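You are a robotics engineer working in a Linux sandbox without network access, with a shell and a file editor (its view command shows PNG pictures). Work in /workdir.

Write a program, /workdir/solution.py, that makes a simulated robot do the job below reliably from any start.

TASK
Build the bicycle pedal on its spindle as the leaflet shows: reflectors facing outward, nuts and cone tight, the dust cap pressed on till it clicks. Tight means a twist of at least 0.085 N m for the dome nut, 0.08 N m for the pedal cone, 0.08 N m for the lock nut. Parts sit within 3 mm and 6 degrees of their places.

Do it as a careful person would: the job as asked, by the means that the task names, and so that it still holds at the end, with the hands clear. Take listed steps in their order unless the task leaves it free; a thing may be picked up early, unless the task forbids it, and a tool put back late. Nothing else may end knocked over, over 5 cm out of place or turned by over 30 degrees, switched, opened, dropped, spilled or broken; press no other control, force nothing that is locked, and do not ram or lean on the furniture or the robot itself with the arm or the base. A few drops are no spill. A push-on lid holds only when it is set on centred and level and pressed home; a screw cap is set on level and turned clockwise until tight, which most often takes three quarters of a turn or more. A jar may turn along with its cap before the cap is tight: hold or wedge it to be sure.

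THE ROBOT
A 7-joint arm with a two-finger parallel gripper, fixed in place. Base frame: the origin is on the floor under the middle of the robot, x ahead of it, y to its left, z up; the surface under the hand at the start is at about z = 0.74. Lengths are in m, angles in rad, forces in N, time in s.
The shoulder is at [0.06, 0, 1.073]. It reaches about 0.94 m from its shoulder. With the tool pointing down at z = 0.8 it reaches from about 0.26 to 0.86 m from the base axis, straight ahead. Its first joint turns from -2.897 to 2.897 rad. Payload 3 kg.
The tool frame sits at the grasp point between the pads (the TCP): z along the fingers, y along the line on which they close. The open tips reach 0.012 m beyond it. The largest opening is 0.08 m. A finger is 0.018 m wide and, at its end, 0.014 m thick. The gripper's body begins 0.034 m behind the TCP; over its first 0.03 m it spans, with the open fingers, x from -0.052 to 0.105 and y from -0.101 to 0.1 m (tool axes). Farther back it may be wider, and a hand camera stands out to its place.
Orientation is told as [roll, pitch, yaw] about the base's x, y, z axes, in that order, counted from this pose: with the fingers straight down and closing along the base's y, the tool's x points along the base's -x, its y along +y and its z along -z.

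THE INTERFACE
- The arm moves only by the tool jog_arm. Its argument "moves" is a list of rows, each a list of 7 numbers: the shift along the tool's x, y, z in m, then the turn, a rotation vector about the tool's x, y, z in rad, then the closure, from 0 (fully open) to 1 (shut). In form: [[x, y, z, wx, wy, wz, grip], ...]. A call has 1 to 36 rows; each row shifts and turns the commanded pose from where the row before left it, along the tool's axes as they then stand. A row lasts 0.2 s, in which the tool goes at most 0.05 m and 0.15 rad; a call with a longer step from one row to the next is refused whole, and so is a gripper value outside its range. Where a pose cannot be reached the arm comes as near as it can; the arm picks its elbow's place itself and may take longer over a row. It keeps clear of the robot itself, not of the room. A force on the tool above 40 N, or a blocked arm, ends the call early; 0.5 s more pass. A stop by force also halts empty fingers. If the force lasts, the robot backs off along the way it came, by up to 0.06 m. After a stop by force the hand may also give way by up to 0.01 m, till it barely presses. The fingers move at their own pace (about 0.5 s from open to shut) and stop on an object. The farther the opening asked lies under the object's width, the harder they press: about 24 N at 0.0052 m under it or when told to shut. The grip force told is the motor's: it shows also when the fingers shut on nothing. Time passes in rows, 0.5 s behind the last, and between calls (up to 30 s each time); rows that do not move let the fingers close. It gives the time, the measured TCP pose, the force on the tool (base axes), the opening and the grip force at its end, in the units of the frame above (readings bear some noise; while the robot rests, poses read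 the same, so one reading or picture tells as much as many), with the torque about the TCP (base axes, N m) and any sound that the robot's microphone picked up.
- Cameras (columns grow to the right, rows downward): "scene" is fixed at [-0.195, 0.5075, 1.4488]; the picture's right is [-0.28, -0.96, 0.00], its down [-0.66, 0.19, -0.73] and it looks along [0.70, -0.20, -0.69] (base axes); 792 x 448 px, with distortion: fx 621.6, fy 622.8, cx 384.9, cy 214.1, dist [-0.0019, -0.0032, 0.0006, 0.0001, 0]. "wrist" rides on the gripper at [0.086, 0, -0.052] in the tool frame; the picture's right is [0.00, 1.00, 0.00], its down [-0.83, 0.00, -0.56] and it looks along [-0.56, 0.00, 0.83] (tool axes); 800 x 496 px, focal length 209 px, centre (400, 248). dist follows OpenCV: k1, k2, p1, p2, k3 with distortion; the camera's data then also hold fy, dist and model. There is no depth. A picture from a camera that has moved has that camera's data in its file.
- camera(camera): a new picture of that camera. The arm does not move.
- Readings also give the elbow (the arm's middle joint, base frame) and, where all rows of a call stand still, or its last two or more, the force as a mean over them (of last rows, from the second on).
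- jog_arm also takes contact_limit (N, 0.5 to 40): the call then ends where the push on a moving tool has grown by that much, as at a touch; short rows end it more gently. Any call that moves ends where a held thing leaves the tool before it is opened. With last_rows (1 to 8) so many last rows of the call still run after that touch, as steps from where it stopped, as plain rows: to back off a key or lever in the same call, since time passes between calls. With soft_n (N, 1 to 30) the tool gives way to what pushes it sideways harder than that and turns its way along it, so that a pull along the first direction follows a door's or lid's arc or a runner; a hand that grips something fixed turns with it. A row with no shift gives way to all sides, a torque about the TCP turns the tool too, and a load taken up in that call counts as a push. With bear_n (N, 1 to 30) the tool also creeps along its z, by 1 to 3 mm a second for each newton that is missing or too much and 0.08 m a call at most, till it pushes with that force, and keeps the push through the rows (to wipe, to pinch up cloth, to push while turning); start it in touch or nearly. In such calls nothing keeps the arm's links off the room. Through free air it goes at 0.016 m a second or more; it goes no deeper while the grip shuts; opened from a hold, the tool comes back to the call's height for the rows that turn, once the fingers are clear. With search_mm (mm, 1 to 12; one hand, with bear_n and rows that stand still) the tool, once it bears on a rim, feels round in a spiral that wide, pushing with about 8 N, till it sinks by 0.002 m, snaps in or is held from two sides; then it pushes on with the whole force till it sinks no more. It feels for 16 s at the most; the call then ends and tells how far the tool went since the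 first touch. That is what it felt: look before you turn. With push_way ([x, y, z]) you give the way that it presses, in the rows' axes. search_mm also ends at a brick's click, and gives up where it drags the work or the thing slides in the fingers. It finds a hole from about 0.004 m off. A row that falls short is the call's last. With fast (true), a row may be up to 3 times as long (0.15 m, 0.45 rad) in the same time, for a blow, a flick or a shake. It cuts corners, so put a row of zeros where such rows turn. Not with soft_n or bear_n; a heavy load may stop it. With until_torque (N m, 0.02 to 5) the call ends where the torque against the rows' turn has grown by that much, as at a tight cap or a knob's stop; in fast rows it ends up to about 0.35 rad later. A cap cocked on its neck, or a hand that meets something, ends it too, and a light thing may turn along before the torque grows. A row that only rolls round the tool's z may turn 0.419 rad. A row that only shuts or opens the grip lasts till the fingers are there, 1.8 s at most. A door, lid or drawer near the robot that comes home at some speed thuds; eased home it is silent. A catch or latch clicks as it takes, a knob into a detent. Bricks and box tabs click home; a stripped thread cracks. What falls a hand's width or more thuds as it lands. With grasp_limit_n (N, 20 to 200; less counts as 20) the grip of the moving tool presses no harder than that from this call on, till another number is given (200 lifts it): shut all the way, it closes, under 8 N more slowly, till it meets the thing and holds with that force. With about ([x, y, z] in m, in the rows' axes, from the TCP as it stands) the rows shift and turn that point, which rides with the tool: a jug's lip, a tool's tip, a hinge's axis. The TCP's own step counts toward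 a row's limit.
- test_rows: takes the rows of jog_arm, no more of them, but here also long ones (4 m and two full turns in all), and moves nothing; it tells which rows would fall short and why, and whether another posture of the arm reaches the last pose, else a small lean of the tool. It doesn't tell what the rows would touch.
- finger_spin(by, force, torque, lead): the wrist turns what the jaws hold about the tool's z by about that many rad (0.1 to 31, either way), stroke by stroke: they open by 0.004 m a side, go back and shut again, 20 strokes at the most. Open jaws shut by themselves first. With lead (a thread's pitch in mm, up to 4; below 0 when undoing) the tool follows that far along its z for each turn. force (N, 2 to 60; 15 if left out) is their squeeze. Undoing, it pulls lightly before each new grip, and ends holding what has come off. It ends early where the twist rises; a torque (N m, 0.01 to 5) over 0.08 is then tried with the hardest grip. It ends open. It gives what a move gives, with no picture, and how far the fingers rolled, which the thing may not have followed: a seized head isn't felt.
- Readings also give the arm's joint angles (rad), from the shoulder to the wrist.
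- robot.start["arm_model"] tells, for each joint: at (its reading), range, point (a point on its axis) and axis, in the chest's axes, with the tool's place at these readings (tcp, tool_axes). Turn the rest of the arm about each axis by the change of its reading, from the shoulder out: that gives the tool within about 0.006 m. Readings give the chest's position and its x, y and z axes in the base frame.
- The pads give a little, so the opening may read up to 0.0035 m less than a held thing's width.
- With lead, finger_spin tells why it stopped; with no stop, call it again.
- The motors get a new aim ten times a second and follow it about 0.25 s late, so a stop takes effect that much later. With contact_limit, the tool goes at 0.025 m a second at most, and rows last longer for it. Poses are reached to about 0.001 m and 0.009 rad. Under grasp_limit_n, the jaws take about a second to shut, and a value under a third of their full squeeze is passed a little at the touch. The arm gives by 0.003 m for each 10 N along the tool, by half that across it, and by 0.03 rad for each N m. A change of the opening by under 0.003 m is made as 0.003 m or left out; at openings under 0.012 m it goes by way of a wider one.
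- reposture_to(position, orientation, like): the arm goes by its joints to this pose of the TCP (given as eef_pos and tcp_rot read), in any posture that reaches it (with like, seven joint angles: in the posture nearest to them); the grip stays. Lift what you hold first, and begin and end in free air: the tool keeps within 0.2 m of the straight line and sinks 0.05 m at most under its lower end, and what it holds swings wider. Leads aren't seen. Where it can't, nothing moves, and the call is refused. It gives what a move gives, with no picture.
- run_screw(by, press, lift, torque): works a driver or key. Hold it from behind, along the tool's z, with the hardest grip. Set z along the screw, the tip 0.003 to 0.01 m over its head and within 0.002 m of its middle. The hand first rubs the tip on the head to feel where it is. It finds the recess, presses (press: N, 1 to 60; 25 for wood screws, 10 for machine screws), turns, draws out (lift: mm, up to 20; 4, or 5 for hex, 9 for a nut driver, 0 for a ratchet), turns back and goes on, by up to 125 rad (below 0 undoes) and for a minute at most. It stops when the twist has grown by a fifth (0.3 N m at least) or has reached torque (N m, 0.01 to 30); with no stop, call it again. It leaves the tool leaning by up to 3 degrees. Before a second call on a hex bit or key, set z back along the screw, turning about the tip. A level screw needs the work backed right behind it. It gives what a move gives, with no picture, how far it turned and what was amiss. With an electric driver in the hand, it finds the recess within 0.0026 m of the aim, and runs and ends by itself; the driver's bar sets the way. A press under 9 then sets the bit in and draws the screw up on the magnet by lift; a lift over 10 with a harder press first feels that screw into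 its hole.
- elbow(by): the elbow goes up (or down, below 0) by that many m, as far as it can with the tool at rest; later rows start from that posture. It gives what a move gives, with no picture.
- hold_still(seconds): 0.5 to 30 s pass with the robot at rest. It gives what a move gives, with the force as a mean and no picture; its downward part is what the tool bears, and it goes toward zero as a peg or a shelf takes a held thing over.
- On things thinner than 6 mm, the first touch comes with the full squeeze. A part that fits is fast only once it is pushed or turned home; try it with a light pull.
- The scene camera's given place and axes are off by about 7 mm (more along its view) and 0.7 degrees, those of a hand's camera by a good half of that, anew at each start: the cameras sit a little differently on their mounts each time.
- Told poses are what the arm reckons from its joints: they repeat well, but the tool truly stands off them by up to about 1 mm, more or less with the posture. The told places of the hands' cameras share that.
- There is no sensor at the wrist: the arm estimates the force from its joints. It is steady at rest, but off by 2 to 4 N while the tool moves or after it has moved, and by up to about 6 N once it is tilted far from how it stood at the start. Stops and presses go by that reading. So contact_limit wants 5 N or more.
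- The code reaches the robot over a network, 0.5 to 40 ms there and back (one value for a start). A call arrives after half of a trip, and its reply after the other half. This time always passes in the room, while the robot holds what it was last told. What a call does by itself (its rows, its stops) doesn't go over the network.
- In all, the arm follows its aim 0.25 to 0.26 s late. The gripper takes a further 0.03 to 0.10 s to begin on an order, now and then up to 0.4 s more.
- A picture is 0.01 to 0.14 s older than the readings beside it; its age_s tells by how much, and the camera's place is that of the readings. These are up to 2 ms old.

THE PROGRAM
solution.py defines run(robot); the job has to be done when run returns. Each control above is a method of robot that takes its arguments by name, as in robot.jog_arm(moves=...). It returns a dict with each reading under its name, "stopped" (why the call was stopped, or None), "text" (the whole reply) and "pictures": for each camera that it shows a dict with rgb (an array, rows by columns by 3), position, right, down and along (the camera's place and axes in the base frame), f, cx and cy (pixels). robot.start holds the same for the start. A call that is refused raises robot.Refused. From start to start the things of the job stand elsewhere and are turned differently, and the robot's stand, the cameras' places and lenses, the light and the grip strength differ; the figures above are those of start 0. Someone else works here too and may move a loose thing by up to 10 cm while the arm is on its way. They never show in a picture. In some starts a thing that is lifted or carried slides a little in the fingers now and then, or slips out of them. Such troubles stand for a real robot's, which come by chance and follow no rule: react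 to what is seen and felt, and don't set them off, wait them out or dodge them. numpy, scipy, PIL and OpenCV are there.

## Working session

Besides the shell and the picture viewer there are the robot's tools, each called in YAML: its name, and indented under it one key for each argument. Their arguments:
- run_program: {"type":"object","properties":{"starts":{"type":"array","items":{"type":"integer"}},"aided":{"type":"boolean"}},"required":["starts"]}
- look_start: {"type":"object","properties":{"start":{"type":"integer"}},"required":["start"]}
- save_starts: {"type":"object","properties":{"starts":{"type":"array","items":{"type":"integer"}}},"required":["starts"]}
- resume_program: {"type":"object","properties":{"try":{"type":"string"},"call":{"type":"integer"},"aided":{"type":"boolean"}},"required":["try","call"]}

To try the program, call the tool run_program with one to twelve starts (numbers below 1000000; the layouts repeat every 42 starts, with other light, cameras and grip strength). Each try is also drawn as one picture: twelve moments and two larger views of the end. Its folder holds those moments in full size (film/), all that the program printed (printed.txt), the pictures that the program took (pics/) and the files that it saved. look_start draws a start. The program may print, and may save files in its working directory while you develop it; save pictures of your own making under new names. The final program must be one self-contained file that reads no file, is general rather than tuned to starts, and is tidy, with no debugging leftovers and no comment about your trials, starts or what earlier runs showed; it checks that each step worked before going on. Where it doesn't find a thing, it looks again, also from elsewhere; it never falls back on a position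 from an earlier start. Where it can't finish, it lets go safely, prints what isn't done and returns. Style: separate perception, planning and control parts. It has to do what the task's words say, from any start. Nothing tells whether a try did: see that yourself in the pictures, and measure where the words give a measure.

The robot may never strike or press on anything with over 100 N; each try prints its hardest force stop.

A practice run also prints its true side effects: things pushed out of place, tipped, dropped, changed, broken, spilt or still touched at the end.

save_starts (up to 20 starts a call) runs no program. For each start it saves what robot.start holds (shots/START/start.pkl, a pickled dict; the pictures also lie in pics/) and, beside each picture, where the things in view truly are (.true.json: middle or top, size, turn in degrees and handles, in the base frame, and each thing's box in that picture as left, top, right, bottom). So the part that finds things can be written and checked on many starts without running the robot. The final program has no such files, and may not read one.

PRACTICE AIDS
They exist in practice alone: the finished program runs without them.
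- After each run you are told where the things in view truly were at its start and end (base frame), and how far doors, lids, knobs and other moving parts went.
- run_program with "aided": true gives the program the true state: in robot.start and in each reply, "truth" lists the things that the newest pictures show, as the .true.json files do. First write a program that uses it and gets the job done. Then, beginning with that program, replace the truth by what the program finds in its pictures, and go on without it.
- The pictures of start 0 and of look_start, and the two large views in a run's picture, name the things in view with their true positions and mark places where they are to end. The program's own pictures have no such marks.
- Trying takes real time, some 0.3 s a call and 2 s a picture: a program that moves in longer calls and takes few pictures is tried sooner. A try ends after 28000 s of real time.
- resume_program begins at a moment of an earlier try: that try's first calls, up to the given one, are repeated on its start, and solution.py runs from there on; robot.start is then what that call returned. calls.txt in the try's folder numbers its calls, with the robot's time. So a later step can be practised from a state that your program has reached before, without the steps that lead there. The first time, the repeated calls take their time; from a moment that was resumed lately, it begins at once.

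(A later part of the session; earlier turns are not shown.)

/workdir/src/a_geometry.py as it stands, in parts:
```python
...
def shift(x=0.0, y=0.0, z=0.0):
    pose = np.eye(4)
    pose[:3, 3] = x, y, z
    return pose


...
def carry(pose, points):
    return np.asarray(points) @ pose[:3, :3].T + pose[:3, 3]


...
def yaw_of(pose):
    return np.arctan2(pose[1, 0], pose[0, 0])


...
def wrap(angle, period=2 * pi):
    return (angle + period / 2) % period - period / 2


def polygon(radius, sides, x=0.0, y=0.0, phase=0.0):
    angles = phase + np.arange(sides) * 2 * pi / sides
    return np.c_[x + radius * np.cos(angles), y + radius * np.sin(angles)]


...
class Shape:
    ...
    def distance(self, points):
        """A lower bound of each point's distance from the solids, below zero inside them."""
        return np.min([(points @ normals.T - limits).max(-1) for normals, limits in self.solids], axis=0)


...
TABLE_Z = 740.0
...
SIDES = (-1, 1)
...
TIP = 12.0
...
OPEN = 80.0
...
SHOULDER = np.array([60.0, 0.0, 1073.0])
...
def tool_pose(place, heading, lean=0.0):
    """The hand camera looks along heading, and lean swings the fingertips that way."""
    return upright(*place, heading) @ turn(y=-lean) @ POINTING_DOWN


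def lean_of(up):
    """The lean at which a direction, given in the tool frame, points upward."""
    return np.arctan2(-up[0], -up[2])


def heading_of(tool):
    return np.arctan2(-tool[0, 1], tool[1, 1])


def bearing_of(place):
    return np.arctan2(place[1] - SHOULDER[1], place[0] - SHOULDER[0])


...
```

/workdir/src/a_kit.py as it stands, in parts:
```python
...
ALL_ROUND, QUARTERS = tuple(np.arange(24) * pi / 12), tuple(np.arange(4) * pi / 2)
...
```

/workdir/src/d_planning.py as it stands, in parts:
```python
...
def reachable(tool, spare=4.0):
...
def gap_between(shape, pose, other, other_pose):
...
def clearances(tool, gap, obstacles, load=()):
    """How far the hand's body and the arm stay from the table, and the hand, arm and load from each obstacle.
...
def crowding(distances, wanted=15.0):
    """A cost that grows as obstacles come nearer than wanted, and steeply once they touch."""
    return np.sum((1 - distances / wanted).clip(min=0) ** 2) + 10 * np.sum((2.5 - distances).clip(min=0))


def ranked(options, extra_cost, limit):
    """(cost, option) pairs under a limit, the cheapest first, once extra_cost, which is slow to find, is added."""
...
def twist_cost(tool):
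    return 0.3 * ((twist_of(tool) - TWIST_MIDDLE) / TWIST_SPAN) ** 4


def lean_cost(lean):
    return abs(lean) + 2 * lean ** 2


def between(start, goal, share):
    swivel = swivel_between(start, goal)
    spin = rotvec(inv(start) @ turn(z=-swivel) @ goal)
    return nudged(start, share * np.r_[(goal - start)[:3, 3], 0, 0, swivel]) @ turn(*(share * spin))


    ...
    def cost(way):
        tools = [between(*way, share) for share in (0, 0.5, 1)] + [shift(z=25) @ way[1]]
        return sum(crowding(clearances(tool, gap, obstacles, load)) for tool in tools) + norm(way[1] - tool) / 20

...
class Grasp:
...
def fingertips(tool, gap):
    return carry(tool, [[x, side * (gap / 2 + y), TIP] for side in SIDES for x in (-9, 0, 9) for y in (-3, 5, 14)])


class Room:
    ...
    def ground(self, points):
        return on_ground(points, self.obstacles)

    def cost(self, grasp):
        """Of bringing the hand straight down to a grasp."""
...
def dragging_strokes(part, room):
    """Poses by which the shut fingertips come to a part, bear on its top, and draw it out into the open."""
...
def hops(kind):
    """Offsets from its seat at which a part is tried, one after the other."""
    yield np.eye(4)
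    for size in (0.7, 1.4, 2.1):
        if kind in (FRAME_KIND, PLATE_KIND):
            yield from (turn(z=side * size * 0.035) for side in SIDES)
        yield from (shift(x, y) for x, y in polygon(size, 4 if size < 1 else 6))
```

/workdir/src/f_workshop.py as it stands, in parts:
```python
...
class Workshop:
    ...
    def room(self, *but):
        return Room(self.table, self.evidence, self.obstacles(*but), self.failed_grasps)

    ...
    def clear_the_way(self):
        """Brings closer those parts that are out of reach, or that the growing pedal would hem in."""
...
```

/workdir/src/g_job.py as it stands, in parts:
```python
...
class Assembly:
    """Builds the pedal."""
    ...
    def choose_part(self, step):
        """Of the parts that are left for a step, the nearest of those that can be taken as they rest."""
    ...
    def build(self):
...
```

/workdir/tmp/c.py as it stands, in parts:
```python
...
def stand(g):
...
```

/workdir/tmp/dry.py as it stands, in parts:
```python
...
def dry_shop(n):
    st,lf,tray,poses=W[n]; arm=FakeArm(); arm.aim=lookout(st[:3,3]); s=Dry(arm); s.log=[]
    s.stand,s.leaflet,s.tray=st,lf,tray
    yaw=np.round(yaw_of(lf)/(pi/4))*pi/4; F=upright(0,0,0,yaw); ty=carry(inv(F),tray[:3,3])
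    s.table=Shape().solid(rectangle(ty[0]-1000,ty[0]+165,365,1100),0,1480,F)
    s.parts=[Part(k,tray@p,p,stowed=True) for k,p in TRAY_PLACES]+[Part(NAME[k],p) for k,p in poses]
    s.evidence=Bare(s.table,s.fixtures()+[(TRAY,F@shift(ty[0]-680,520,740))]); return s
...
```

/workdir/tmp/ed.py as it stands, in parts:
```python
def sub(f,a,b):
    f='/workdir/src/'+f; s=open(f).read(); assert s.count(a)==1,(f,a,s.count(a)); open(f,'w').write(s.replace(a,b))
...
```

```bash
cd /workdir; cat src/a_geometry.py
```

```text
"""Builds the rubber-block bicycle pedal on its spindle.

Lengths are in mm, angles in rad, and poses are 4x4 matrices in the base frame.
"""
from contextlib import suppress
from dataclasses import dataclass, replace
from functools import cached_property, lru_cache, partial
from heapq import heapify, heappop, heappush
from itertools import chain, islice, product
from typing import Callable

import cv2
import numpy as np
from numpy import pi
from numpy.linalg import inv, norm
from scipy.ndimage import gaussian_filter1d
from scipy.spatial.transform import Rotation


# ======================================================================================
# Geometry
# ======================================================================================

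def shift(x=0.0, y=0.0, z=0.0):
    pose = np.eye(4)
    pose[:3, 3] = x, y, z
    return pose


def turn(x=0.0, y=0.0, z=0.0):
    pose = np.eye(4)
    pose[:3, :3] = Rotation.from_rotvec([x, y, z]).as_matrix()
    return pose


def make_pose(axes, place):
    pose = shift(*place)
    pose[:3, :3] = Rotation.from_matrix(axes).as_matrix()
    return pose


def upright(x, y, z, yaw=0.0):
    return shift(x, y, z) @ turn(z=yaw)


def carry(pose, points):
    return np.asarray(points) @ pose[:3, :3].T + pose[:3, 3]


def rotvec(pose):
    return Rotation.from_matrix(pose[:3, :3]).as_rotvec()


def yaw_of(pose):
    return np.arctan2(pose[1, 0], pose[0, 0])


def tilt_of(pose):
    return np.arccos(np.clip(pose[2, 2], -1, 1))


def wrap(angle, period=2 * pi):
    return (angle + period / 2) % period - period / 2


def polygon(radius, sides, x=0.0, y=0.0, phase=0.0):
    angles = phase + np.arange(sides) * 2 * pi / sides
    return np.c_[x + radius * np.cos(angles), y + radius * np.sin(angles)]


def rectangle(x0, x1, y0, y1):
    return np.array([[x0, y0], [x1, y0], [x1, y1], [x0, y1]], float)


class Shape:
    """A rigid model: sampled sharp edges, upright round rods, balls, and convex solids that hide them."""

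    def __init__(self):
        self.points, self.tangents, self.rods, self.balls, self.solids, self.corners = [], [], [], [], [], []

    def line(self, start, end, count):
        start, end = np.array(start, float), np.array(end, float)
        self.points += [start + t * (end - start) for t in (np.arange(count) + 1) / (count + 1)]
        self.tangents += [(end - start) / norm(end - start)] * count
        return self

    def arc(self, radius, z, angles, x=0.0, y=0.0):
        self.points += [[x + radius * np.cos(a), y + radius * np.sin(a), z] for a in angles]
        self.tangents += [[-np.sin(a), np.cos(a), 0] for a in angles]
        return self

    def ring(self, radius, z, count, x=0.0, y=0.0):
        return self.arc(radius, z, np.arange(count) * 2 * pi / count, x, y)

    def outline(self, corners, z, spacing):
        for a, b in zip(corners, np.roll(corners, -1, 0)):
            self.line([*a, z], [*b, z], max(2, round(norm(b - a) / spacing)))
        return self

    def solid(self, corners, z0, z1, pose=np.eye(4)):
        sides = np.roll(corners, -1, 0) - corners
        normals = np.c_[sides[:, 1], -sides[:, 0]] / norm(sides, axis=1)[:, None]
        limits = np.r_[(normals * corners).sum(1), z1, -z0]
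        normals = np.r_[np.c_[normals, np.zeros(len(normals))], [[0, 0, 1], [0, 0, -1]]] @ pose[:3, :3].T
        self.solids.append((normals, limits + normals @ pose[:3, 3]))
        self.corners.append(carry(pose, [[*corner, z] for z in (z0, z1) for corner in corners]))
        return self

    def uprights(self, corners, z0, z1, count):
        for corner in corners:
            self.line([*corner, z0], [*corner, z1], count)
        return self

    def rod(self, radius, z0, z1, count, x=0.0, y=0.0):
        self.rods.append((x, y, radius, np.linspace(z0, z1, count + 2)[1:-1]))
        return self.solid(polygon(radius, 16, x, y), z0, z1)

    def ball(self, radius, z):
        self.balls.append((radius, np.array([0, 0, z])))
        return self

    @cached_property
    def wireframes(self):
        """For each solid, points all along its edges."""
        frames = []
        for corners in self.corners:
            low, high = np.split(corners, 2)
            ends = zip(np.r_[low, high, low], np.r_[np.roll(low, 1, 0), np.roll(high, 1, 0), high])
            frames.append(np.concatenate([np.linspace(a, b, 2 + int(norm(b - a) / 10)) for a, b in ends]))
        return frames

    @cached_property
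    def skeleton(self):
        points = np.concatenate(self.wireframes)
        return points[np.unique(np.round(points / 3), axis=0, return_index=True)[1]]

    @cached_property
    def middle(self):
        return (self.skeleton.min(0) + self.skeleton.max(0)) / 2

    @cached_property
    def radius(self):
        return norm(self.skeleton - self.middle, axis=1).max()

    def edges(self, eye):
        """Points and tangents of all edges, with the outlines of rods and balls as seen from eye."""
        points, tangents = [np.reshape(self.points, (-1, 3))], [np.reshape(self.tangents, (-1, 3))]
        for x, y, radius, heights in self.rods:
            way = eye[:2] - [x, y]
            half = np.arccos(min(1, radius / norm(way)))
            for angle in np.arctan2(way[1], way[0]) + np.array([-half, half]):
                foot = [x + radius * np.cos(angle), y + radius * np.sin(angle), 0]
                points.append(foot + np.outer(heights, [0, 0, 1]))
                tangents.append(np.tile([0, 0, 1.0], (len(heights), 1)))
        for radius, centre in self.balls:
            way, *across = np.linalg.svd([eye - centre])[2]
            spokes = polygon(1, 32) @ across
            points.append(centre + radius * spokes)
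            tangents.append(np.cross(way, spokes))
        return np.concatenate(points), np.concatenate(tangents)

    def chords(self, points, way, grow=0.0):
        """For each solid: after how many times way the points enter it, and after how many they leave it."""
        for normals, limits in self.solids:
            outside, rate = points @ normals.T - limits - grow, way @ normals.T
            crossing = -outside / np.where(rate == 0, 1e-12, rate)
            yield np.where(rate < 0, crossing, -np.inf).max(-1), np.where(rate >= 0, crossing, np.inf).min(-1)

    def hides(self, points, eye, grow=-0.25):
        chords = self.chords(points, eye - points, grow)
        return np.any([enter.clip(min=0) < leave.clip(max=1) for enter, leave in chords], axis=0)

    def first_hit(self, points, way):
        """Where lines through the points first meet the shape, in multiples of way; infinite where they miss it."""
        return np.min([np.where(enter < leave, enter, np.inf) for enter, leave in self.chords(points, way)], axis=0)

    def distance(self, points):
        """A lower bound of each point's distance from the solids, below zero inside them."""
        return np.min([(points @ normals.T - limits).max(-1) for normals, limits in self.solids], axis=0)


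# ---- The kit. Each part has its origin at the foot of its bore, and z up. ----

TABLE_Z = 740.0
SPINDLE_TIP = 143.0
ROD_X, ROD_TIP = 28.0, 83.0
SIDES = (-1, 1)
STAND_BASE, TRAY_BOARD = rectangle(-62, 62, -36, 36), rectangle(-62, 122, -32, 91.3)


def stand_shape():
    shape = Shape()
    base, block = STAND_BASE, rectangle(-31.4, 31.4, -20.5, 20.5)
    shape.outline(base, 0.5, 6).outline(base, 7.3, 6).solid(base, 0, 7.3)
    shape.outline(block, 28.6, 8).solid(block, 7, 28.6)
    for a in SIDES:
        for b in SIDES:
            bolt = polygon(5.2, 6, 49 * a, 23 * b, pi / 6)
            shape.outline(bolt, 11.6, 1.7).solid(bolt, 7, 11.6)
            shape.rod(2.9, 29, 40, 3, 24 * a, 15.85 * b).ring(1.45, 41.4, 8, 24 * a, 15.85 * b)
    shape.rod(8.8, 29, 36.7, 2).ring(8.8, 36.7, 16)
    shape.rod(4.5, 37, 119.1, 24).ring(4.5, 119.1, 20)
    return shape.rod(3.95, 119, 141.2, 14).ring(3.95, 141.2, 20).ring(3.0, SPINDLE_TIP, 24)


def add_plate(shape, z):
    for a in SIDES:
        shape.line([44 * a, -8, z], [44 * a, 8, z], 8).arc(15.5, z, a * np.linspace(1.02, 2.12, 8))
        for b in SIDES:
            shape.line([10 * a, 12.05 * b, z], [40 * a, 12.05 * b, z], 12)
            shape.arc(5, z, np.arctan2(b, a) + np.array([-0.45, 0, 0.45]), 39 * a, 7.05 * b)
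    return shape.solid(rectangle(-44, 44, -12, 12), 0, z).solid(polygon(15.5, 16), 0, z)


def plate_shape():
    shape = add_plate(Shape(), 4).ring(12.45, 4, 36)
    return shape.ring(2.95, 4, 14, ROD_X).ring(2.95, 4, 14, -ROD_X)


def frame_shape():
    shape = add_plate(Shape(), 2.8)
    shape.rod(12, 3, 79.3, 14).ring(11.95, 82.3, 36).ring(10, 83.3, 32).ring(5.1, 79.3, 20)
    for side in SIDES:
        x = ROD_X * side
        shape.rod(2.5, 3, 72.5, 10, x).ring(2.5, 72.5, 12, x).rod(2.5, 72.5, 80.5, 5, x).ring(1.6, ROD_TIP, 12, x)
    return shape


def tread_shape():
    slot = np.array([[15, 5.5], [11.7, 5.5], [11.7, 8.5], [7.7, 8.5]])
    block = rectangle(-12, 15, -11.95, 11.95)
    top = np.r_[block[:2], slot * [1, -1], slot[::-1], block[2:]]
    shape = Shape().outline(top, 68, 1.8).ring(3.1, 68, 20).outline(block, 0, 3)
    shape.uprights([(15, -5.5), (15, 5.5)], 8, 68, 10).line([15, -5.5, 8], [15, 5.5, 8], 6)
    return shape.uprights(block, 0, 68, 14).solid(block, 0, 68)


def reflector_shape():
    back, lens = rectangle(-1.4, 1.4, -7.9, 7.9), rectangle(1.4, 4.8, -5, 5)
    shape = Shape().outline(back, 59, 1.2).outline(lens, 58.7, 1.2).outline(back, 0, 1.2).outline(lens, 0, 1.2)
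    shape.uprights(back, 0, 59, 14).uprights(lens[1:3], 0, 58.7, 14)
    return shape.solid(back, 0, 59).solid(lens, 0, 58.7)


def race_shape():
    return Shape().ring(9.3, 4.1, 40).ring(4.85, 4.1, 28).ring(9.3, 0.9, 24).solid(polygon(9.3, 16), 0.9, 4.1)


def dome_shape():
    shape = Shape().ring(6.9, 0, 28).rod(7, 0, 10, 8)
    return shape.ring(6.6, 10.2, 28).ball(6.6, 8.3).solid(polygon(4.5, 8), 10, 13).solid(polygon(1.5, 4), 13, 14.7)


def cone_shape():
    shape = Shape().ring(9.9, 10, 36).ring(4.2, 10, 28).ring(9.9, 2.2, 28).rod(10, 2.2, 10, 5)
    return shape.ring(8.4, 0, 36).ring(4.6, 0, 28).solid(polygon(8.4, 16), 0, 2.2)


def lock_nut_shape():
    corners = polygon(8, 6)
    shape = Shape().outline(corners, 8, 1.3).ring(4.45, 8, 28).outline(corners, 0, 3)
    return shape.uprights(corners, 0, 8, 2).solid(corners, 0, 8)


def cap_shape():
    shape = Shape().ring(14.9, 0, 36).ring(12, 0, 36).ring(14.9, 31.4, 36).rod(14.9, 0, 31.4, 14)
    return shape.solid(polygon(5, 8), 31.4, 34.5)


def tray_shape():
    """The origin lies under the end plate's middle."""
    board, block = TRAY_BOARD, rectangle(-55, 35, 45.7, 83.2)
    shape = Shape().outline(board, 9.5, 6).outline(board, 0, 6).solid(board, 0, 9.5)
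    return shape.outline(block, 25.7, 6).solid(block, 9.5, 25.7)


def leaflet_shape():
    """A sheet that leans on a prop. The origin is the middle of its front foot, and y points to its back."""
    shape = Shape().solid(np.array([[0, 0], [193, 0], [165, 265]]), -210, 210, turn(z=pi / 2) @ turn(x=pi / 2))
    corners = np.array([[-210, 0, 0], [210, 0, 0], [210, 165, 265], [-210, 165, 265]])
    for a, b in zip(corners, np.roll(corners, 1, 0)):
        shape.line(a, b, 30)
    return shape


TRAY, LEAFLET = tray_shape(), leaflet_shape()
WHOLE_PEDAL = Shape().solid(rectangle(-44, 44, -12, 12), 38, 129).solid(polygon(15.5, 16), 38, 149)
STAND, PLATE, FRAME, TREAD, REFLECTOR = stand_shape(), plate_shape(), frame_shape(), tread_shape(), reflector_shape()
RACE, DOME, CONE, LOCK_NUT, CAP = race_shape(), dome_shape(), cone_shape(), lock_nut_shape(), cap_shape()

# ---- The hand, in the tool frame. ----

TIP = 12.0
PAD = np.array([[x, 0, z] for x in np.linspace(-9, 9, 10) for z in np.linspace(-6, TIP, 10)])
OPEN = 80.0
CAMERA_MOUNT = make_pose(np.array([[0, 1, 0], [-0.8275, 0, -0.5615], [-0.5615, 0, 0.8275]]).T, (86, 0, -52))
POINTING_DOWN = turn(y=pi)
SHOULDER = np.array([60.0, 0.0, 1073.0])
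TWIST_MIDDLE, TWIST_SPAN = pi / 4, 2.86


def tool_pose(place, heading, lean=0.0):
    """The hand camera looks along heading, and lean swings the fingertips that way."""
    return upright(*place, heading) @ turn(y=-lean) @ POINTING_DOWN


def lean_of(up):
    """The lean at which a direction, given in the tool frame, points upward."""
    return np.arctan2(-up[0], -up[2])


def heading_of(tool):
    return np.arctan2(-tool[0, 1], tool[1, 1])


def bearing_of(place):
    return np.arctan2(place[1] - SHOULDER[1], place[0] - SHOULDER[0])


def twist_of(tool):
    """The heading counted from the arm's own direction, within the wrist's range."""
    return wrap(heading_of(tool) - bearing_of(tool[:3, 3]) - TWIST_MIDDLE) + TWIST_MIDDLE


def swivel_between(start, goal):
    """The turn about the vertical from one tool pose to another, the way round that the wrist can go."""
    return twist_of(goal) - twist_of(start) + wrap(bearing_of(goal[:3, 3]) - bearing_of(start[:3, 3]))


@lru_cache
def hand_shape(gap, tip=TIP):
    shape = Shape().solid(rectangle(-24, 24, -101, 101), -100, -34).solid(rectangle(-52, -28, -21, 21), -92, -53)
    shape.solid(rectangle(-32, -24, -50, 50), -100, -42)
    for side in SIDES:
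        for inner, outer, z0, z1 in ((0, 13.5, -6, tip), (7, 20, -16, -6), (10, 26, -34, -16)):
            y0, y1 = sorted((side * (gap / 2 + inner), side * (gap / 2 + outer)))
            shape.solid(rectangle(-9, 9, y0, y1), z0, z1)
    return shape


def pinch(shape, hold):
    """How wide a part is between the pads, how far aside its middle is, and how insecurely it would sit there."""
    points, way = carry(inv(hold), PAD), hold[1, :3]
    left, right = shape.first_hit(points, way), -shape.first_hit(points, -way)
    if np.isfinite(left).sum() < 4:
        return 0.0, 0.0, np.inf
    width, patches = right.max() - left.min(), (PAD[left < left.min() + 0.3], PAD[right > right.max() - 0.3])
    skew = norm(patches[0].mean(0) - patches[1].mean(0)) / max(width, 1)
    slips = skew > 0.4 or any(patch[:, 2].min() > TIP - 1 for patch in patches)
    return width, left.min() + width / 2, np.inf if slips else 6 * skew + 3 / min(map(len, patches))


CAMERA_HOUSING = Shape().solid(rectangle(78, 112, -16, 16), -78, -40).solid(rectangle(30, 90, -6, 6), -115, -62)
WRIST_HANDLE = Shape().solid(np.array([[-44, 0], [-22, -100], [22, -100], [44, 0]]), -160, -104)
HAND_BODY = np.concatenate([*hand_shape(0).corners[:3], CAMERA_HOUSING.corners[0]])
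```

```bash
cd /workdir; cat src/e_arm.py; cat dev.py
```

```text
# ======================================================================================
# Control
# ======================================================================================

class Unfinished(Exception):
    """The job cannot be finished."""


class Setback(Exception):
    """A step went wrong in a way that another attempt may mend."""


class NoGrasp(Setback):
    """The hand cannot get at a part in the way that is needed."""


class Dropped(Setback):
    def __str__(self):
        return "the part has left the fingers"


class Arm:
    """Moves the hand to poses in the base frame, keeping track of the pose last commanded."""

    def __init__(self, robot):
        self.robot, self.reading = robot, robot.start
        self.mount, self.clarity = CAMERA_MOUNT, 1.0
        self.closure = float(np.clip(1 - self.gap / OPEN, 0, 1)) if self.reading["grasp_force"] < 5 else 1.0
        self.offset = np.zeros(3)
        self.aim = self.measured

    @property
    def gap(self):
        return 1000 * self.reading["finger_gap"]

    @property
    def force(self):
        return np.array(self.reading["wrist_force"])

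    @property
    def measured(self):
        """The tool's pose by the last reading, shifted into the frame in which the hand camera is told."""
        axes = Rotation.from_euler("xyz", self.reading["tcp_rot"]).as_matrix() @ POINTING_DOWN[:3, :3]
        return make_pose(axes, 1000 * np.array(self.reading["eef_pos"]) + self.offset)

    def call(self, control, **arguments):
        try:
            return getattr(self.robot, control)(**arguments)
        except self.robot.Refused as refusal:
            raise Setback(f"the robot refused a call: {refusal}") from refusal

    def look(self):
        view = View(self.call("camera", camera="wrist")["pictures"]["wrist"], self.mount, self.gap, self.clarity)
        change = 0.8 * (view.tool - self.measured)[:3, 3]
        self.offset = self.offset + change
        self.aim = shift(*change) @ self.aim
        return view

    def rows_to(self, goals, stride, sweep):
        """Rows that lead straight from goal to goal, and the commanded pose after each."""
        rows, poses = [], [self.aim]
        for goal in goals:
            start = poses[-1]
            count = path_length(start, goal, stride, sweep)
            for share in np.arange(1, count + 1) / count:
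                step = inv(poses[-1]) @ between(start, goal, share)
                slide, swing = step[:3, 3].round(1), rotvec(step).round(3)
                rows.append([*map(float, slide / 1000), *map(float, swing), self.closure])
                poses.append(poses[-1] @ shift(*slide) @ turn(*swing))
        return rows, poses

    def can_reach(self, *goals):
        rows = self.rows_to(goals, 200, 0.6)[0]
        with suppress(Setback):
            return "every row is in reach" in self.call("test_rows", moves=rows[:36])["text"]
        return False

    def raise_elbow(self):
        """The elbow drifts aside as the arm works, while the plans count on its being up."""
        way = wrist_of(self.aim) - SHOULDER
        aside = (1000 * np.array(self.reading["elbow"]) - SHOULDER) @ [-way[1], way[0], 0] / norm(way[:2])
        if abs(aside) > 60:
            self.reading = self.call("elbow", by=0.2)
            note('  elbow %.0f -> %.0f' % (aside, (1000 * np.array(self.reading["elbow"]) - SHOULDER) @ [-way[1], way[0], 0] / norm(way[:2])), (self.measured - self.aim)[:3, 3].round(1))  #D

    def move(self, *goals, stride=40.0, sweep=0.14, sync=True, **limits):
        """Returns whether the hand came to the last goal without a stop."""
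        rows, poses = self.rows_to(goals, stride, sweep)
        for first in range(0, len(rows), 36):
            self.reading = self.call("jog_arm", moves=rows[first:first + 36], **limits)
            stop = self.reading["stopped"]
            if stop:
                self.aim = self.stop_pose(poses[first:first + 37]) if "row's line" in stop else self.measured
                if "left the tool" in stop:
                    raise Dropped
                return False
        self.aim = poses[-1]
        slack = (self.measured - self.aim)[:3, 3]
        self.aim = shift(*(0.3 * slack * (sync and norm(slack) < 1.5))) @ self.aim
        return True

    def stop_pose(self, poses):
        """After a touch, the commanded pose is that point of the rows' path which lies nearest to the tool."""
        measured, options = self.measured, []
        for start, end in zip(poses, poses[1:]):
            way, rest = (np.r_[step[:3, 3], 100 * rotvec(step)] for step in (inv(start) @ end, inv(start) @ measured))
            share = np.clip(way @ rest / max(way @ way, 1e-9), 0, 1)
            options.append((norm(rest - share * way), between(start, end, share)))
        miss, pose = min(options, key=lambda option: option[0])
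        return pose if miss < 3 else measured

    def go(self, *goals, **options):
        """Moves through free air, and makes sure of having arrived."""
        for _ in range(3):
            if not self.move(*goals, goals[-1], **options):
                raise Setback(f"the arm was stopped: {self.reading['stopped']}")
            miss = inv(self.aim) @ self.measured
            if norm(miss[:3, 3]) < 1.6 and norm(rotvec(miss)) < 0.013:
                return
            self.aim, goals = self.measured, goals[-1:]
        if norm(miss[:3, 3]) > 4:
            raise Setback("the arm does not reach its goal")

    def reach_down(self, goal):
        """Lowers the open hand round a part, gently."""
        for _ in range(2):
            if self.move(goal, goal, goal, stride=4, contact_limit=9):
                break
        if norm((self.measured - goal)[:3, 3]) > 2.5:
            raise Setback("the hand does not come down to the part")

    def press(self, goal, most):
        """Pushes down harder and harder at a pose, up to that many N. Returns whether something has clicked."""
        for depth in np.arange(0, 14, 1.5):
            free = self.move(shift(z=-depth) @ goal, shift(z=-depth) @ goal, stride=1.5, sync=False)
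            note('  pressed', self.reading.get('heard'), self.force, (self.measured - goal)[:3, 3].round(1))  #D
            if "snap" in self.reading.get("heard", ""):
                return True
            if not free or self.force[2] > most or (self.measured - goal)[2, 3] < -3:
                break
        return False

    def jaws(self, gap):
        self.closure = float(np.clip(1 - gap / OPEN, 0, 1))
        self.reading = self.call("jog_arm", moves=[[0.0] * 6 + [self.closure]])

    def roll(self, angle):
        self.move(self.aim @ turn(z=angle), self.aim @ turn(z=angle))

    def strokes(self, count, angle, start):
        """Turns a nut clockwise stroke by stroke, beginning and ending with open jaws at the pose start."""
        def rows(roll, closure):
            return [[0.0] * 6 + [closure]] + [[0.0] * 5 + [roll / 3, closure]] * 3 + [[0.0] * 6 + [closure]]

        for first in range(0, count, 3):
            stroke = rows(angle, 1.0) + rows(-angle, self.closure)
            self.reading = self.call("jog_arm", moves=stroke * min(3, count - first))
            if "thud" in self.reading.get("heard", ""):
                raise Setback("something has fallen")
            if self.reading["stopped"]:
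                self.aim = self.measured
                self.jaws(OPEN * (1 - self.closure))
            self.go(start)

    def spin(self, start, **how):
        """A stroke of the robot's own nut turning, which ends with open jaws. Returns whether the twist was reached."""
        self.go(start)
        self.reading = self.call("finger_spin", **how)
        self.aim, self.closure = self.measured, float(np.clip(1 - self.gap / OPEN, 0, 1))
        note('  spin', how['torque'], self.reading['text'][self.reading['text'].find('fingers rolled'):][:64].replace('\n', ' '))  #D
        return "twist at the wrist rose" in self.reading["text"]

# ---- development helpers ----
import pickle,time
T0=time.time()
SHOTS=[]; LOG=open('log.txt','w')
class Spy:
    def __init__(s,robot): s.r=robot; s.start=robot.start; s.Refused=robot.Refused; s.last=robot.start; s.n=0
    def __getattr__(s,name):
        def call(**kw):
            d=getattr(s.r,name)(**kw); s.n+=1
            if name=='camera':
                p=dict(d['pictures'][kw['camera']]); p['tag']=str(s.n); p['cam']=kw['camera']; p['read']={k:v for k,v in s.last.items() if k not in('pictures','truth')}; p['truth']=d.get('truth'); p['mount']=s.arm.mount; del p['rgb']; SHOTS.append(p)
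                LOG.write('%d camera %s shot %d\n'%(s.n,kw['camera'],len(SHOTS)-1))
            else:
                if 'eef_pos' in d: s.last=d
                LOG.write('%d r%.0f %s %s %s\n'%(s.n,time.time()-T0,name,{k:(len(v) if k=='moves' else v) for k,v in kw.items()},brief(d)))
            LOG.flush(); return d
        return call
def brief(d):
    if 'eef_pos' not in d: return d['text']
    x={k:v for k,v in d.items() if k not in ('stopped','text','time','eef_pos','tcp_rot','wrist_force','moment','finger_gap','grasp_force','joint angles','elbow',"joints allow a turn about the tool's z of",'chest position','chest axes','pictures','truth','mean force','arm_model')}
    return 't%.0f %s %s F%s M%s g%.1f/%.0f %s'%(d['time'],np.round(np.array(d['eef_pos'])*1000,1),d['tcp_rot'],d['wrist_force'],d['moment'],d['finger_gap']*1000,d['grasp_force'],'q%.2f '%d['joint angles'][2]+str(x).replace('; the commanded pose now lies on the row\'s line, as far along as the tool got','').replace('the force on the tool changed by as much as was asked','touch') if x else 'q%.2f'%d['joint angles'][2])
def dump(): pickle.dump(SHOTS,open('shots.pkl','wb'))
def tag(t): SHOTS[-1]['tag']=t
def ps(T): return '(%.2f %.2f %.2f yaw %.1f tilt %.1f %.1f)'%(*T[:3,3],np.degrees(yaw_of(T)),np.degrees(T[0,2]),np.degrees(T[1,2]))

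def note(*a): LOG.write('# '+' '.join(map(str,a))+'\n'); LOG.flush()
D=np.radians
cv2.setNumThreads(1)
DROPS=0
def inject(asm,step):
    """practice only: let go of the part somewhere early on its way"""
    shop,arm=asm.shop,asm.arm
    rng=np.random.default_rng(int(abs(shop.stand[0,3]))*100+len(asm.done))
    if rng.random()>DROPS*(1.3 if step.kind.tall else .8)/13: return
    def travel(goal):
        if not (shop.held is step.part and norm((goal-shop.stand)[:2,3])<60): return Workshop.travel(shop,goal)
        del shop.travel
        rows,poses=arm.rows_to(route(arm.aim,goal,arm.gap,shop.obstacles(),shop.load()),40,.14)
        k=int(rng.integers(0,min(12,max(1,len(rows)-3)))); rows=[[0.]*6+[1.]]*2+rows[:k+2]
        rows=[r[:6]+[1-(arm.gap+12)/OPEN if i>=k else 1.] for i,r in enumerate(rows)]
        arm.reading=arm.call('jog_arm',moves=rows); arm.aim=arm.measured; arm.jaws(0)
        note('INJECTED',step.name,k,arm.aim[:3,3].round()); raise Dropped
    shop.travel=travel
```

```bash
cd /workdir; cat > tmp/dg1.py <<'EOF'
exec(open('/workdir/tmp/dry2.py').read())
import pickle
def scene(x,y,n,i,z=7.3):
    s=dry_shop(n); a=Assembly(s); s.clear_the_way(); build(s,a,i); part=a.to_do[0].part=a.choose_part(a.to_do[0])
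    part.pose,part.stowed=s.stand@shift(x,y,z),False; s.log=[]; return s,part
if sys.argv[0].endswith('dg1.py'):
  for i in (0,9):
    s,part=scene(42.5,1.3,27,i); room=s.room(part); shape=part.kind.shape
    print('stand',ps(s.stand), 'bearing',np.degrees(bearing_of(s.stand[:3,3])))
    def gap(way): return min(gap_between(shape, shift(*way) @ part.pose, *thing) for thing in room.obstacles)
    points = carry(part.pose, shape.skeleton)
    top = points[points[:, 2] > points[:, 2].max() - 1].mean(0)
    ways = [np.r_[step, 0] for size in (45, 80, 120) for step in polygon(size, 24)]
    print('gap0',gap([0,0,2]), top)
    ok=[way for way in ways if room.table.distance(top + way) < -50 and all(gap(share * way + [0, 0, 2]) > min(gap([0, 0, 2]), 1) - 1 for share in np.linspace(0, 1, 13))]
    print([ (inv(s.stand)[:3,:3]@w).round().tolist() for w in ok])
    rows=[]
    for heading, lean in product(ALL_ROUND, (0, 0.2, -0.2, 0.45, -0.45, 0.7, 0.9)):
        tool = tool_pose(top, heading, lean) @ shift(-9 * np.sign(lean), 0, -TIP)
        if reachable(tool):
            c=clearances(tool,0,room.obstacles); tips=fingertips(tool,0)
            rows.append((round(room.cost(Grasp(tool,0,0)),1),round(np.degrees(heading-yaw_of(s.stand)))%360,lean,c.min().round(1),(room.ground(tips)-tips)[:,2].max().round(1)))
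    print(sorted(rows)[:12])
EOF
time python3 tmp/dg1.py
```

```text
stand (394.21 605.83 740.00 yaw 135.0 tilt -0.0 0.0) bearing 61.11608402647986
gap0 1.799998642318478 [363.22566592 634.94261189 751.39985347]
[[39.0, -23.0, 0.0], [43.0, -12.0, 0.0], [45.0, -0.0, 0.0], [43.0, 12.0, 0.0], [39.0, 22.0, 0.0], [69.0, -40.0, 0.0], [77.0, -21.0, 0.0], [80.0, -0.0, 0.0], [77.0, 21.0, 0.0], [69.0, 40.0, 0.0], [104.0, -60.0, 0.0], [116.0, -31.0, 0.0], [120.0, -0.0, 0.0], [116.0, 31.0, 0.0], [104.0, 60.0, 0.0]]
[(np.float64(134.7), 0, 0, np.float64(-10.5), np.float64(-4.1)), (np.float64(141.0), 180, 0, np.float64(-11.2), np.float64(-4.1)), (np.float64(228.8), 315, 0.2, np.float64(-19.6), np.float64(-3.4)), (np.float64(237.4), 225, -0.2, np.float64(-20.7), np.float64(-3.4)), (np.float64(239.4), 45, 0.2, np.float64(-20.7), np.float64(-3.4)), (np.float64(267.5), 225, -0.45, np.float64(-23.6), np.float64(-4.1)), (np.float64(268.6), 315, 0.45, np.float64(-23.5), np.float64(-4.1)), (np.float64(269.5), 45, 0.45, np.float64(-23.6), np.float64(-4.1)), (np.float64(271.3), 330, 0.2, np.float64(-23.8), np.float64(-3.4)), (np.float64(274.7), 210, -0.2, np.float64(-24.3), np.float64(-3.4)), (np.float64(276.7), 30, 0.2, np.float64(-24.3), np.float64(-3.4)), (np.float64(288.9), 330, 0.45, np.float64(-25.5), np.float64(-4.1))]
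stand (394.21 605.83 740.00 yaw 135.0 tilt -0.0 0.0) bearing 61.11608402647986
gap0 1.799998642318478 [363.22566592 634.94261189 751.39985347]
[[39.0, -23.0, 0.0], [43.0, -12.0, 0.0], [45.0, -0.0, 0.0], [43.0, 12.0, 0.0], [39.0, 22.0, 0.0], [69.0, -40.0, 0.0], [77.0, -21.0, 0.0], [80.0, -0.0, 0.0], [77.0, 21.0, 0.0], [69.0, 40.0, 0.0], [104.0, -60.0, 0.0], [116.0, -31.0, 0.0], [120.0, -0.0, 0.0], [116.0, 31.0, 0.0], [104.0, 60.0, 0.0]]
[(np.float64(1639.6), 180, 0, np.float64(-27.8), np.float64(-4.1)), (np.float64(1848.2), 45, 0.2, np.float64(-28.7), np.float64(-3.4)), (np.float64(1916.9), 225, -0.2, np.float64(-28.7), np.float64(-3.4)), (np.float64(1918.0), 315, 0.2, np.float64(-28.7), np.float64(-3.4)), (np.float64(1920.1), 330, 0.2, np.float64(-28.7), np.float64(-3.4)), (np.float64(1925.6), 0, 0, np.float64(-27.8), np.float64(-4.1)), (np.float64(1938.9), 210, -0.2, np.float64(-28.7), np.float64(-3.4)), (np.float64(1941.5), 30, 0.2, np.float64(-28.7), np.float64(-3.4)), (np.float64(1957.9), 180, -0.2, np.float64(-28.7), np.float64(-4.1)), (np.float64(1986.2), 195, -0.2, np.float64(-28.7), np.float64(-4.1)), (np.float64(1988.5), 345, 0.2, np.float64(-28.7), np.float64(-4.1)), (np.float64(2030.7), 15, 0.2, np.float64(-28.7), np.float64(-4.1))]
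real	0m21.166s
user	0m18.463s
sys	0m0.215s
```

```bash
cd /workdir; grep -n "def on_ground" -A22 src/*.py; grep -n "def is_ground" -A8 src/*.py; grep -n "def table_top" -A22 src/*.py
```

```text
src/c_search.py:173:def on_ground(points, things):
src/c_search.py-174-    """The points, set down on the table or on whichever of the things is ground."""
src/c_search.py-175-    points, tops = points * [1, 1, 0], np.full(points.shape[:-1], TABLE_Z)
src/c_search.py-176-    for shape, pose in things:
src/c_search.py-177-        if is_ground(shape, pose):
src/c_search.py-178-            tops = np.maximum(tops, -shape.first_hit(carry(inv(pose), points), -pose[2, :3]))
src/c_search.py-179-    return points + tops.clip(max=TABLE_Z + 28.6)[..., None] * [0, 0, 1]
src/c_search.py-180-
src/c_search.py-181-
src/c_search.py-182-def table_top(evidence, centre):
src/c_search.py-183-    """The table's top round centre, as a slab without the corners that lie beyond the arm's reach."""
src/c_search.py-184-    points = grid(on_table(centre), 650, 10)
src/c_search.py-185-    green = (evidence.share("table", points) > 0.5) & (norm(points - on_table(SHOULDER), axis=-1) < 1000)
src/c_search.py-186-    labels = cv2.connectedComponents(cv2.morphologyEx(green.astype(np.uint8), cv2.MORPH_OPEN, np.ones((3, 3))))[1]
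src/c_search.py-187-    largest = points[labels == 1 + np.bincount(labels[labels > 0] - 1).argmax()]
src/c_search.py-188-    return Shape().solid(cv2.convexHull(largest[:, :2].astype(np.float32))[:, 0].astype(float), 0, 2 * TABLE_Z)
src/c_search.py-189-
src/c_search.py-190-
src/c_search.py-191-def find_work(evidence, centre, radius):
src/c_search.py-192-    """The poses of the pedal's tray, within a radius of centre, and of the stand beside it; or None."""
src/c_search.py-193-    seeds = evidence.patches("wood", grid(on_table(centre) + [0, 0, 10], radius, 20), 0.1)[:8]
src/c_search.py-194-    tray, match = best_of(evidence.search(TRAY_PATTERN, on_table(seed), 75, ALL_ROUND, 4) for seed in seeds)
src/c_search.py-195-    if match < 0.55:
src/c_search.py:168:def is_ground(shape, pose):
src/c_search.py-169-    """Whether other things can come to rest on this one."""
src/c_search.py-170-    return shape in (STAND, TRAY, PLATE) and pose[2, 3] < TABLE_Z + 30
src/c_search.py-171-
src/c_search.py-172-
src/c_search.py-173-def on_ground(points, things):
src/c_search.py-174-    """The points, set down on the table or on whichever of the things is ground."""
src/c_search.py-175-    points, tops = points * [1, 1, 0], np.full(points.shape[:-1], TABLE_Z)
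src/c_search.py-176-    for shape, pose in things:
src/c_search.py:182:def table_top(evidence, centre):
src/c_search.py-183-    """The table's top round centre, as a slab without the corners that lie beyond the arm's reach."""
src/c_search.py-184-    points = grid(on_table(centre), 650, 10)
src/c_search.py-185-    green = (evidence.share("table", points) > 0.5) & (norm(points - on_table(SHOULDER), axis=-1) < 1000)
src/c_search.py-186-    labels = cv2.connectedComponents(cv2.morphologyEx(green.astype(np.uint8), cv2.MORPH_OPEN, np.ones((3, 3))))[1]
src/c_search.py-187-    largest = points[labels == 1 + np.bincount(labels[labels > 0] - 1).argmax()]
src/c_search.py-188-    return Shape().solid(cv2.convexHull(largest[:, :2].astype(np.float32))[:, 0].astype(float), 0, 2 * TABLE_Z)
src/c_search.py-189-
src/c_search.py-190-
src/c_search.py-191-def find_work(evidence, centre, radius):
src/c_search.py-192-    """The poses of the pedal's tray, within a radius of centre, and of the stand beside it; or None."""
src/c_search.py-193-    seeds = evidence.patches("wood", grid(on_table(centre) + [0, 0, 10], radius, 20), 0.1)[:8]
src/c_search.py-194-    tray, match = best_of(evidence.search(TRAY_PATTERN, on_table(seed), 75, ALL_ROUND, 4) for seed in seeds)
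src/c_search.py-195-    if match < 0.55:
src/c_search.py-196-        return None
src/c_search.py-197-    seeds = evidence.patches("blue", grid(on_table(tray[:3, 3]) + [0, 0, 12], 330, 12.5), 0.05)[:5]
src/c_search.py-198-    stand, match = best_of(evidence.search(STAND_PATTERN, on_table(seed), 30, ALL_ROUND[:12], 4) for seed in seeds)
src/c_search.py-199-    return (tray, stand) if match > 0.45 else None
src/c_search.py-200-
src/c_search.py-201-
src/c_search.py-202-def refined(evidence, pattern, pose):
src/c_search.py-203-    return evidence.search(pattern, pose[:3, 3], 12, yaw_of(pose) + np.arange(-2, 3) * 0.04)[0]
src/c_search.py-204-
```

```bash
cd /workdir; cat > tmp/e5.py <<'EOF'
exec(open('/workdir/tmp/ed.py').read())
between('src/d_planning.py','def dragging_strokes(part, room):','def hops(kind):','''def dragging_strokes(part, room):
    """Poses by which the shut fingertips come to a part, bear on its top, and draw it out into the open."""
    def gap(way):
        return min(gap_between(shape, shift(*way) @ part.pose, *thing) for thing in room.obstacles)

    def passing_cost(*ends):
        return max(crowding(clearances(between(*ends, share), 0, room.obstacles)) for share in (0.2, 0.5, 1))

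    shape, starts = part.kind.shape, []
    points = carry(part.pose, shape.skeleton)
    top = points[points[:, 2] > points[:, 2].max() - 1]
    middle, fall = top.mean(0), [0, 0, points[:, 2].min() - TABLE_Z]
    ways = [np.r_[step, 0] for size in (45, 80, 120) for step in polygon(size, 24)]
    ways = [(norm(way) / 60 + max(0, 18 - gap(way - fall)) / 3, shift(*way)) for way in ways
            if room.table.distance(middle + way) < -50
            and all(gap(share * way + [0, 0, 2]) > min(gap([0, 0, 2]), 1) - 1 for share in np.linspace(0, 1, 13))]
    spots = [middle, *(0.25 * middle + 0.75 * top[(top[:, :2] @ way).argmax()] for way in polygon(1, 8))]
    for index, heading, lean in product(range(len(spots)), ALL_ROUND, (0, 0.2, -0.2, 0.45, -0.45, 0.7, -0.7)):
        tool = tool_pose(spots[index], heading, lean) @ shift(-9 * np.sign(lean), 0, -TIP)
        tried = any(norm(tool - other) < 3 for other in room.failed)
        if reachable(tool, 10):
            starts.append((bool(index) + lean_cost(lean) + twist_cost(tool) + 3 * tried, tool))
    for _, start in ranked(starts, lambda tool: room.cost(Grasp(tool, 0, 0)), 25):
        above = shift(z=5) @ start @ shift(z=-40)
        ends = [(cost, way @ start) for cost, way in ways if reachable(way @ start) and passing_cost(start, above) < 25]
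        for _, end in islice(ranked(ends, lambda end: passing_cost(start, end), 25), 1):
            yield above, start, end


''')
EOF
python3 tmp/e5.py; cat > tmp/dg2.py <<'EOF'
exec(open('/workdir/tmp/dg1.py').read())
for n,i,x,y in ((27,0,42.5,1.3),(27,9,42.5,1.3),(27,9,50,1.3),(3,0,-42.5,5),(3,0,44,5),(8,0,42,0),(8,0,-42,0)):
    s,part=scene(x,y,n,i); room=s.room(part); t=time.time()
    r=next(dragging_strokes(part,room),None)
    if r:
        a,b,c=r; print(n,i,x,y,(inv(s.stand)@b)[:3,3].round(1),'head',round(np.degrees(heading_of(b)-yaw_of(s.stand)))%360,'lean',round(lean_of(b[2,:3]),2),(inv(s.stand)[:3,:3]@(c-b)[:3,3]).round(),clearances(b,0,room.obstacles).min().round(1),'%.0fs'%(time.time()-t))
    else: print(n,i,x,y,'none','%.0fs'%(time.time()-t))
EOF
time python3 tmp/dg2.py
```

```text
27 0 42.5 1.3 none 16s
27 9 42.5 1.3 none 31s
27 9 50 1.3 none 32s
3 0 -42.5 5 none 21s
3 0 44 5 none 20s
8 0 42 0 none 20s
8 0 -42 0 none 24sTraceback (most recent call last):
  File "/workdir/tmp/e5.py", line 2, in <module>
    between('src/d_planning.py','def dragging_strokes(part, room):','def hops(kind):','''def dragging_strokes(part, room):
    ~~~~~~~^^^^^^^^^^^^^^^^^^^^^^^^^^^^^^^^^^^^^^^^^^^^^^^^^^^^^^^^^^^^^^^^^^^^^^^^^^^^^^^^^^^^^^^^^^^^^^^^^^^^^^^^^^^^^^^
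        """Poses by which the shut fingertips come to a part, bear on its top, and draw it out into the open."""
        ^^^^^^^^^^^^^^^^^^^^^^^^^^^^^^^^^^^^^^^^^^^^^^^^^^^^^^^^^^^^^^^^^^^^^^^^^^^^^^^^^^^^^^^^^^^^^^^^^^^^^^^^
    ...<26 lines>...
    
    
    ''')
    ^^^^
  File "<string>", line 4, in between
FileNotFoundError: [Errno 2] No such file or directory: '/workdir/src/src/d_planning.py'

real	3m16.173s
user	3m3.959s
sys	0m0.360s
```

```bash
cd /workdir; sed -i "s#'src/d_planning.py'#'d_planning.py'#" tmp/e5.py; python3 tmp/e5.py; time python3 tmp/dg2.py
```

```text
27 0 42.5 1.3 none 4s
27 9 42.5 1.3 none 6s
27 9 50 1.3 none 11s
3 0 -42.5 5 none 3s
3 0 44 5 [51.7  4.6 26.4] head 331 lean -0.7 [ 44. -11.   0.] 2.7 3s
8 0 42 0 none 3s
8 0 -42 0 [-46.1   0.   26.1] head 0 lean 0.45 [-77.  20.   0.] 2.6 3s
real	1m4.277s
user	0m59.932s
sys	0m0.366s
```

```bash
cd /workdir; cat > tmp/dg3.py <<'EOF'
exec(open('/workdir/tmp/dg1.py').read())
for n,i,x,y in ((27,0,42.5,1.3),(3,0,-42.5,5),(8,0,42,0)):
    s,part=scene(x,y,n,i); room=s.room(part); shape=part.kind.shape
    print('rel yaw',np.degrees(wrap(yaw_of(s.stand)-bearing_of(s.stand[:3,3]))).round(), 'reach',norm(s.stand[:2,3]-SHOULDER[:2]))
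    points = carry(part.pose, shape.skeleton); top = points[points[:, 2] > points[:, 2].max() - 1]; middle=top.mean(0)
    spots = [middle, *(0.25 * middle + 0.75 * top[(top[:, :2] @ way).argmax()] for way in polygon(1, 8))]
    rows=[]
    for index, heading, lean in product(range(len(spots)), ALL_ROUND, (0, 0.2, -0.2, 0.45, -0.45, 0.7, -0.7)):
        tool = tool_pose(spots[index], heading, lean) @ shift(-9 * np.sign(lean), 0, -TIP)
        if reachable(tool,10):
            c=clearances(tool,0,room.obstacles); tips=fingertips(tool,0)
            rows.append((-float(c.min().round(1)),round(float(room.cost(Grasp(tool,0,0))),1),round(np.degrees(heading-yaw_of(s.stand)))%360,lean,int(c.argmin()),float((room.ground(tips)-tips)[:,2].max().round(1)),index))
    print(sorted(rows)[:8])
EOF
time python3 tmp/dg3.py
```

```text
rel yaw 74.0 reach 691.8976749960423
[(-1.1, inf, 30, -0.7, 1, 5.6, 4), (-0.5, inf, 60, -0.7, 1, 5.6, 4), (-0.2, 24.1, 75, -0.7, 1, -4.1, 4), (-0.2, inf, 45, -0.7, 1, 5.6, 4), (-0.2, inf, 195, 0.45, 1, 9.4, 4), (0.4, 30.3, 75, -0.45, 1, -4.1, 4), (0.8, inf, 75, -0.7, 1, 5.6, 5), (1.0, 36.4, 180, 0.2, 1, -4.1, 4)]
rel yaw 74.0 reach 581.6940577678272
[(0.9, inf, 61, 0.45, 1, 9.4, 8), (0.9, inf, 241, -0.45, 1, 9.4, 8), (1.1, inf, 106, -0.45, 1, 9.4, 7), (1.1, inf, 286, 0.45, 1, 9.4, 7), (1.3, 39.6, 91, -0.45, 1, -4.1, 7), (2.0, inf, 316, 0.45, 1, 9.4, 8), (2.3, inf, 121, -0.2, 1, 13.6, 8), (2.8, inf, 46, 0.45, 9, 9.4, 8)]
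rel yaw 69.0 reach 546.637703019689
[(-0.5, inf, 30, -0.7, 1, 5.6, 4), (0.0, inf, 60, -0.7, 1, 5.6, 4), (0.2, 29.5, 75, -0.7, 1, -4.1, 4), (0.3, inf, 45, -0.7, 1, 5.6, 4), (0.7, inf, 75, -0.45, 1, 9.4, 4), (1.1, inf, 75, -0.7, 1, 5.6, 5), (1.3, inf, 75, -0.45, 1, 13.3, 5), (1.3, inf, 255, 0.45, 1, 13.3, 5)]
real	0m31.090s
user	0m31.267s
sys	0m0.140s
```

```bash
cd /workdir; cat > tmp/e6.py <<'EOF'
exec(open('/workdir/tmp/ed.py').read())
f='d_planning.py'
sub(f,"Poses by which the shut fingertips come to a part, bear on its top, and draw it out into the open.","Poses by which a fingertip of the open hand comes to a part, bears on its top, and draws it into the open.")
sub(f,"crowding(clearances(between(*ends, share), 0, room.obstacles))","crowding(clearances(between(*ends, share), OPEN, room.obstacles))")
sub(f,'''    for index, heading, lean in product(range(len(spots)), ALL_ROUND, (0, 0.2, -0.2, 0.45, -0.45, 0.7, -0.7)):
        tool = tool_pose(spots[index], heading, lean) @ shift(-9 * np.sign(lean), 0, -TIP)
''','''    for index, heading, lean, side in product(range(len(spots)), ALL_ROUND, (0, 0.2, -0.2, 0.45, -0.45, -0.7), SIDES):
        tool = tool_pose(spots[index], heading, lean) @ shift(-9 * np.sign(lean), side * (OPEN / 2 + 5), -TIP)
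''')
sub(f,"lambda tool: room.cost(Grasp(tool, 0, 0)), 25","lambda tool: room.cost(Grasp(tool, OPEN)), 25")
EOF
python3 tmp/e6.py; sed -i 's/clearances(b,0,/clearances(b,80,/' tmp/dg2.py; time python3 tmp/dg2.py
```

```text
27 0 42.5 1.3 [49.5 46.3 23.4] head 0 lean 0.0 [80. -0.  0.] 7.1 2s
27 9 42.5 1.3 none 14s
27 9 50 1.3 [57.8 46.3 26.4] head 0 lean -0.7 [ 43. -12.   0.] 5.5 21s
3 0 -42.5 5 [-38.7  48.7  23.4] head 346 lean 0.0 [-45.  -1.   0.] 6.8 3s
3 0 44 5 [43.1 50.  23.4] head 1 lean 0.0 [45.  1.  0.] 3.5 1s
8 0 42 0 [ 86.7 -24.7  26.1] head 240 lean 0.45 [ 70. -39.   0.] 2.8 6s
8 0 -42 0 [-34.9 -48.3  23.4] head 15 lean 0.0 [-44.  11.   0.] 5.5 4s
real	1m20.153s
user	1m20.298s
sys	0m0.220s
```

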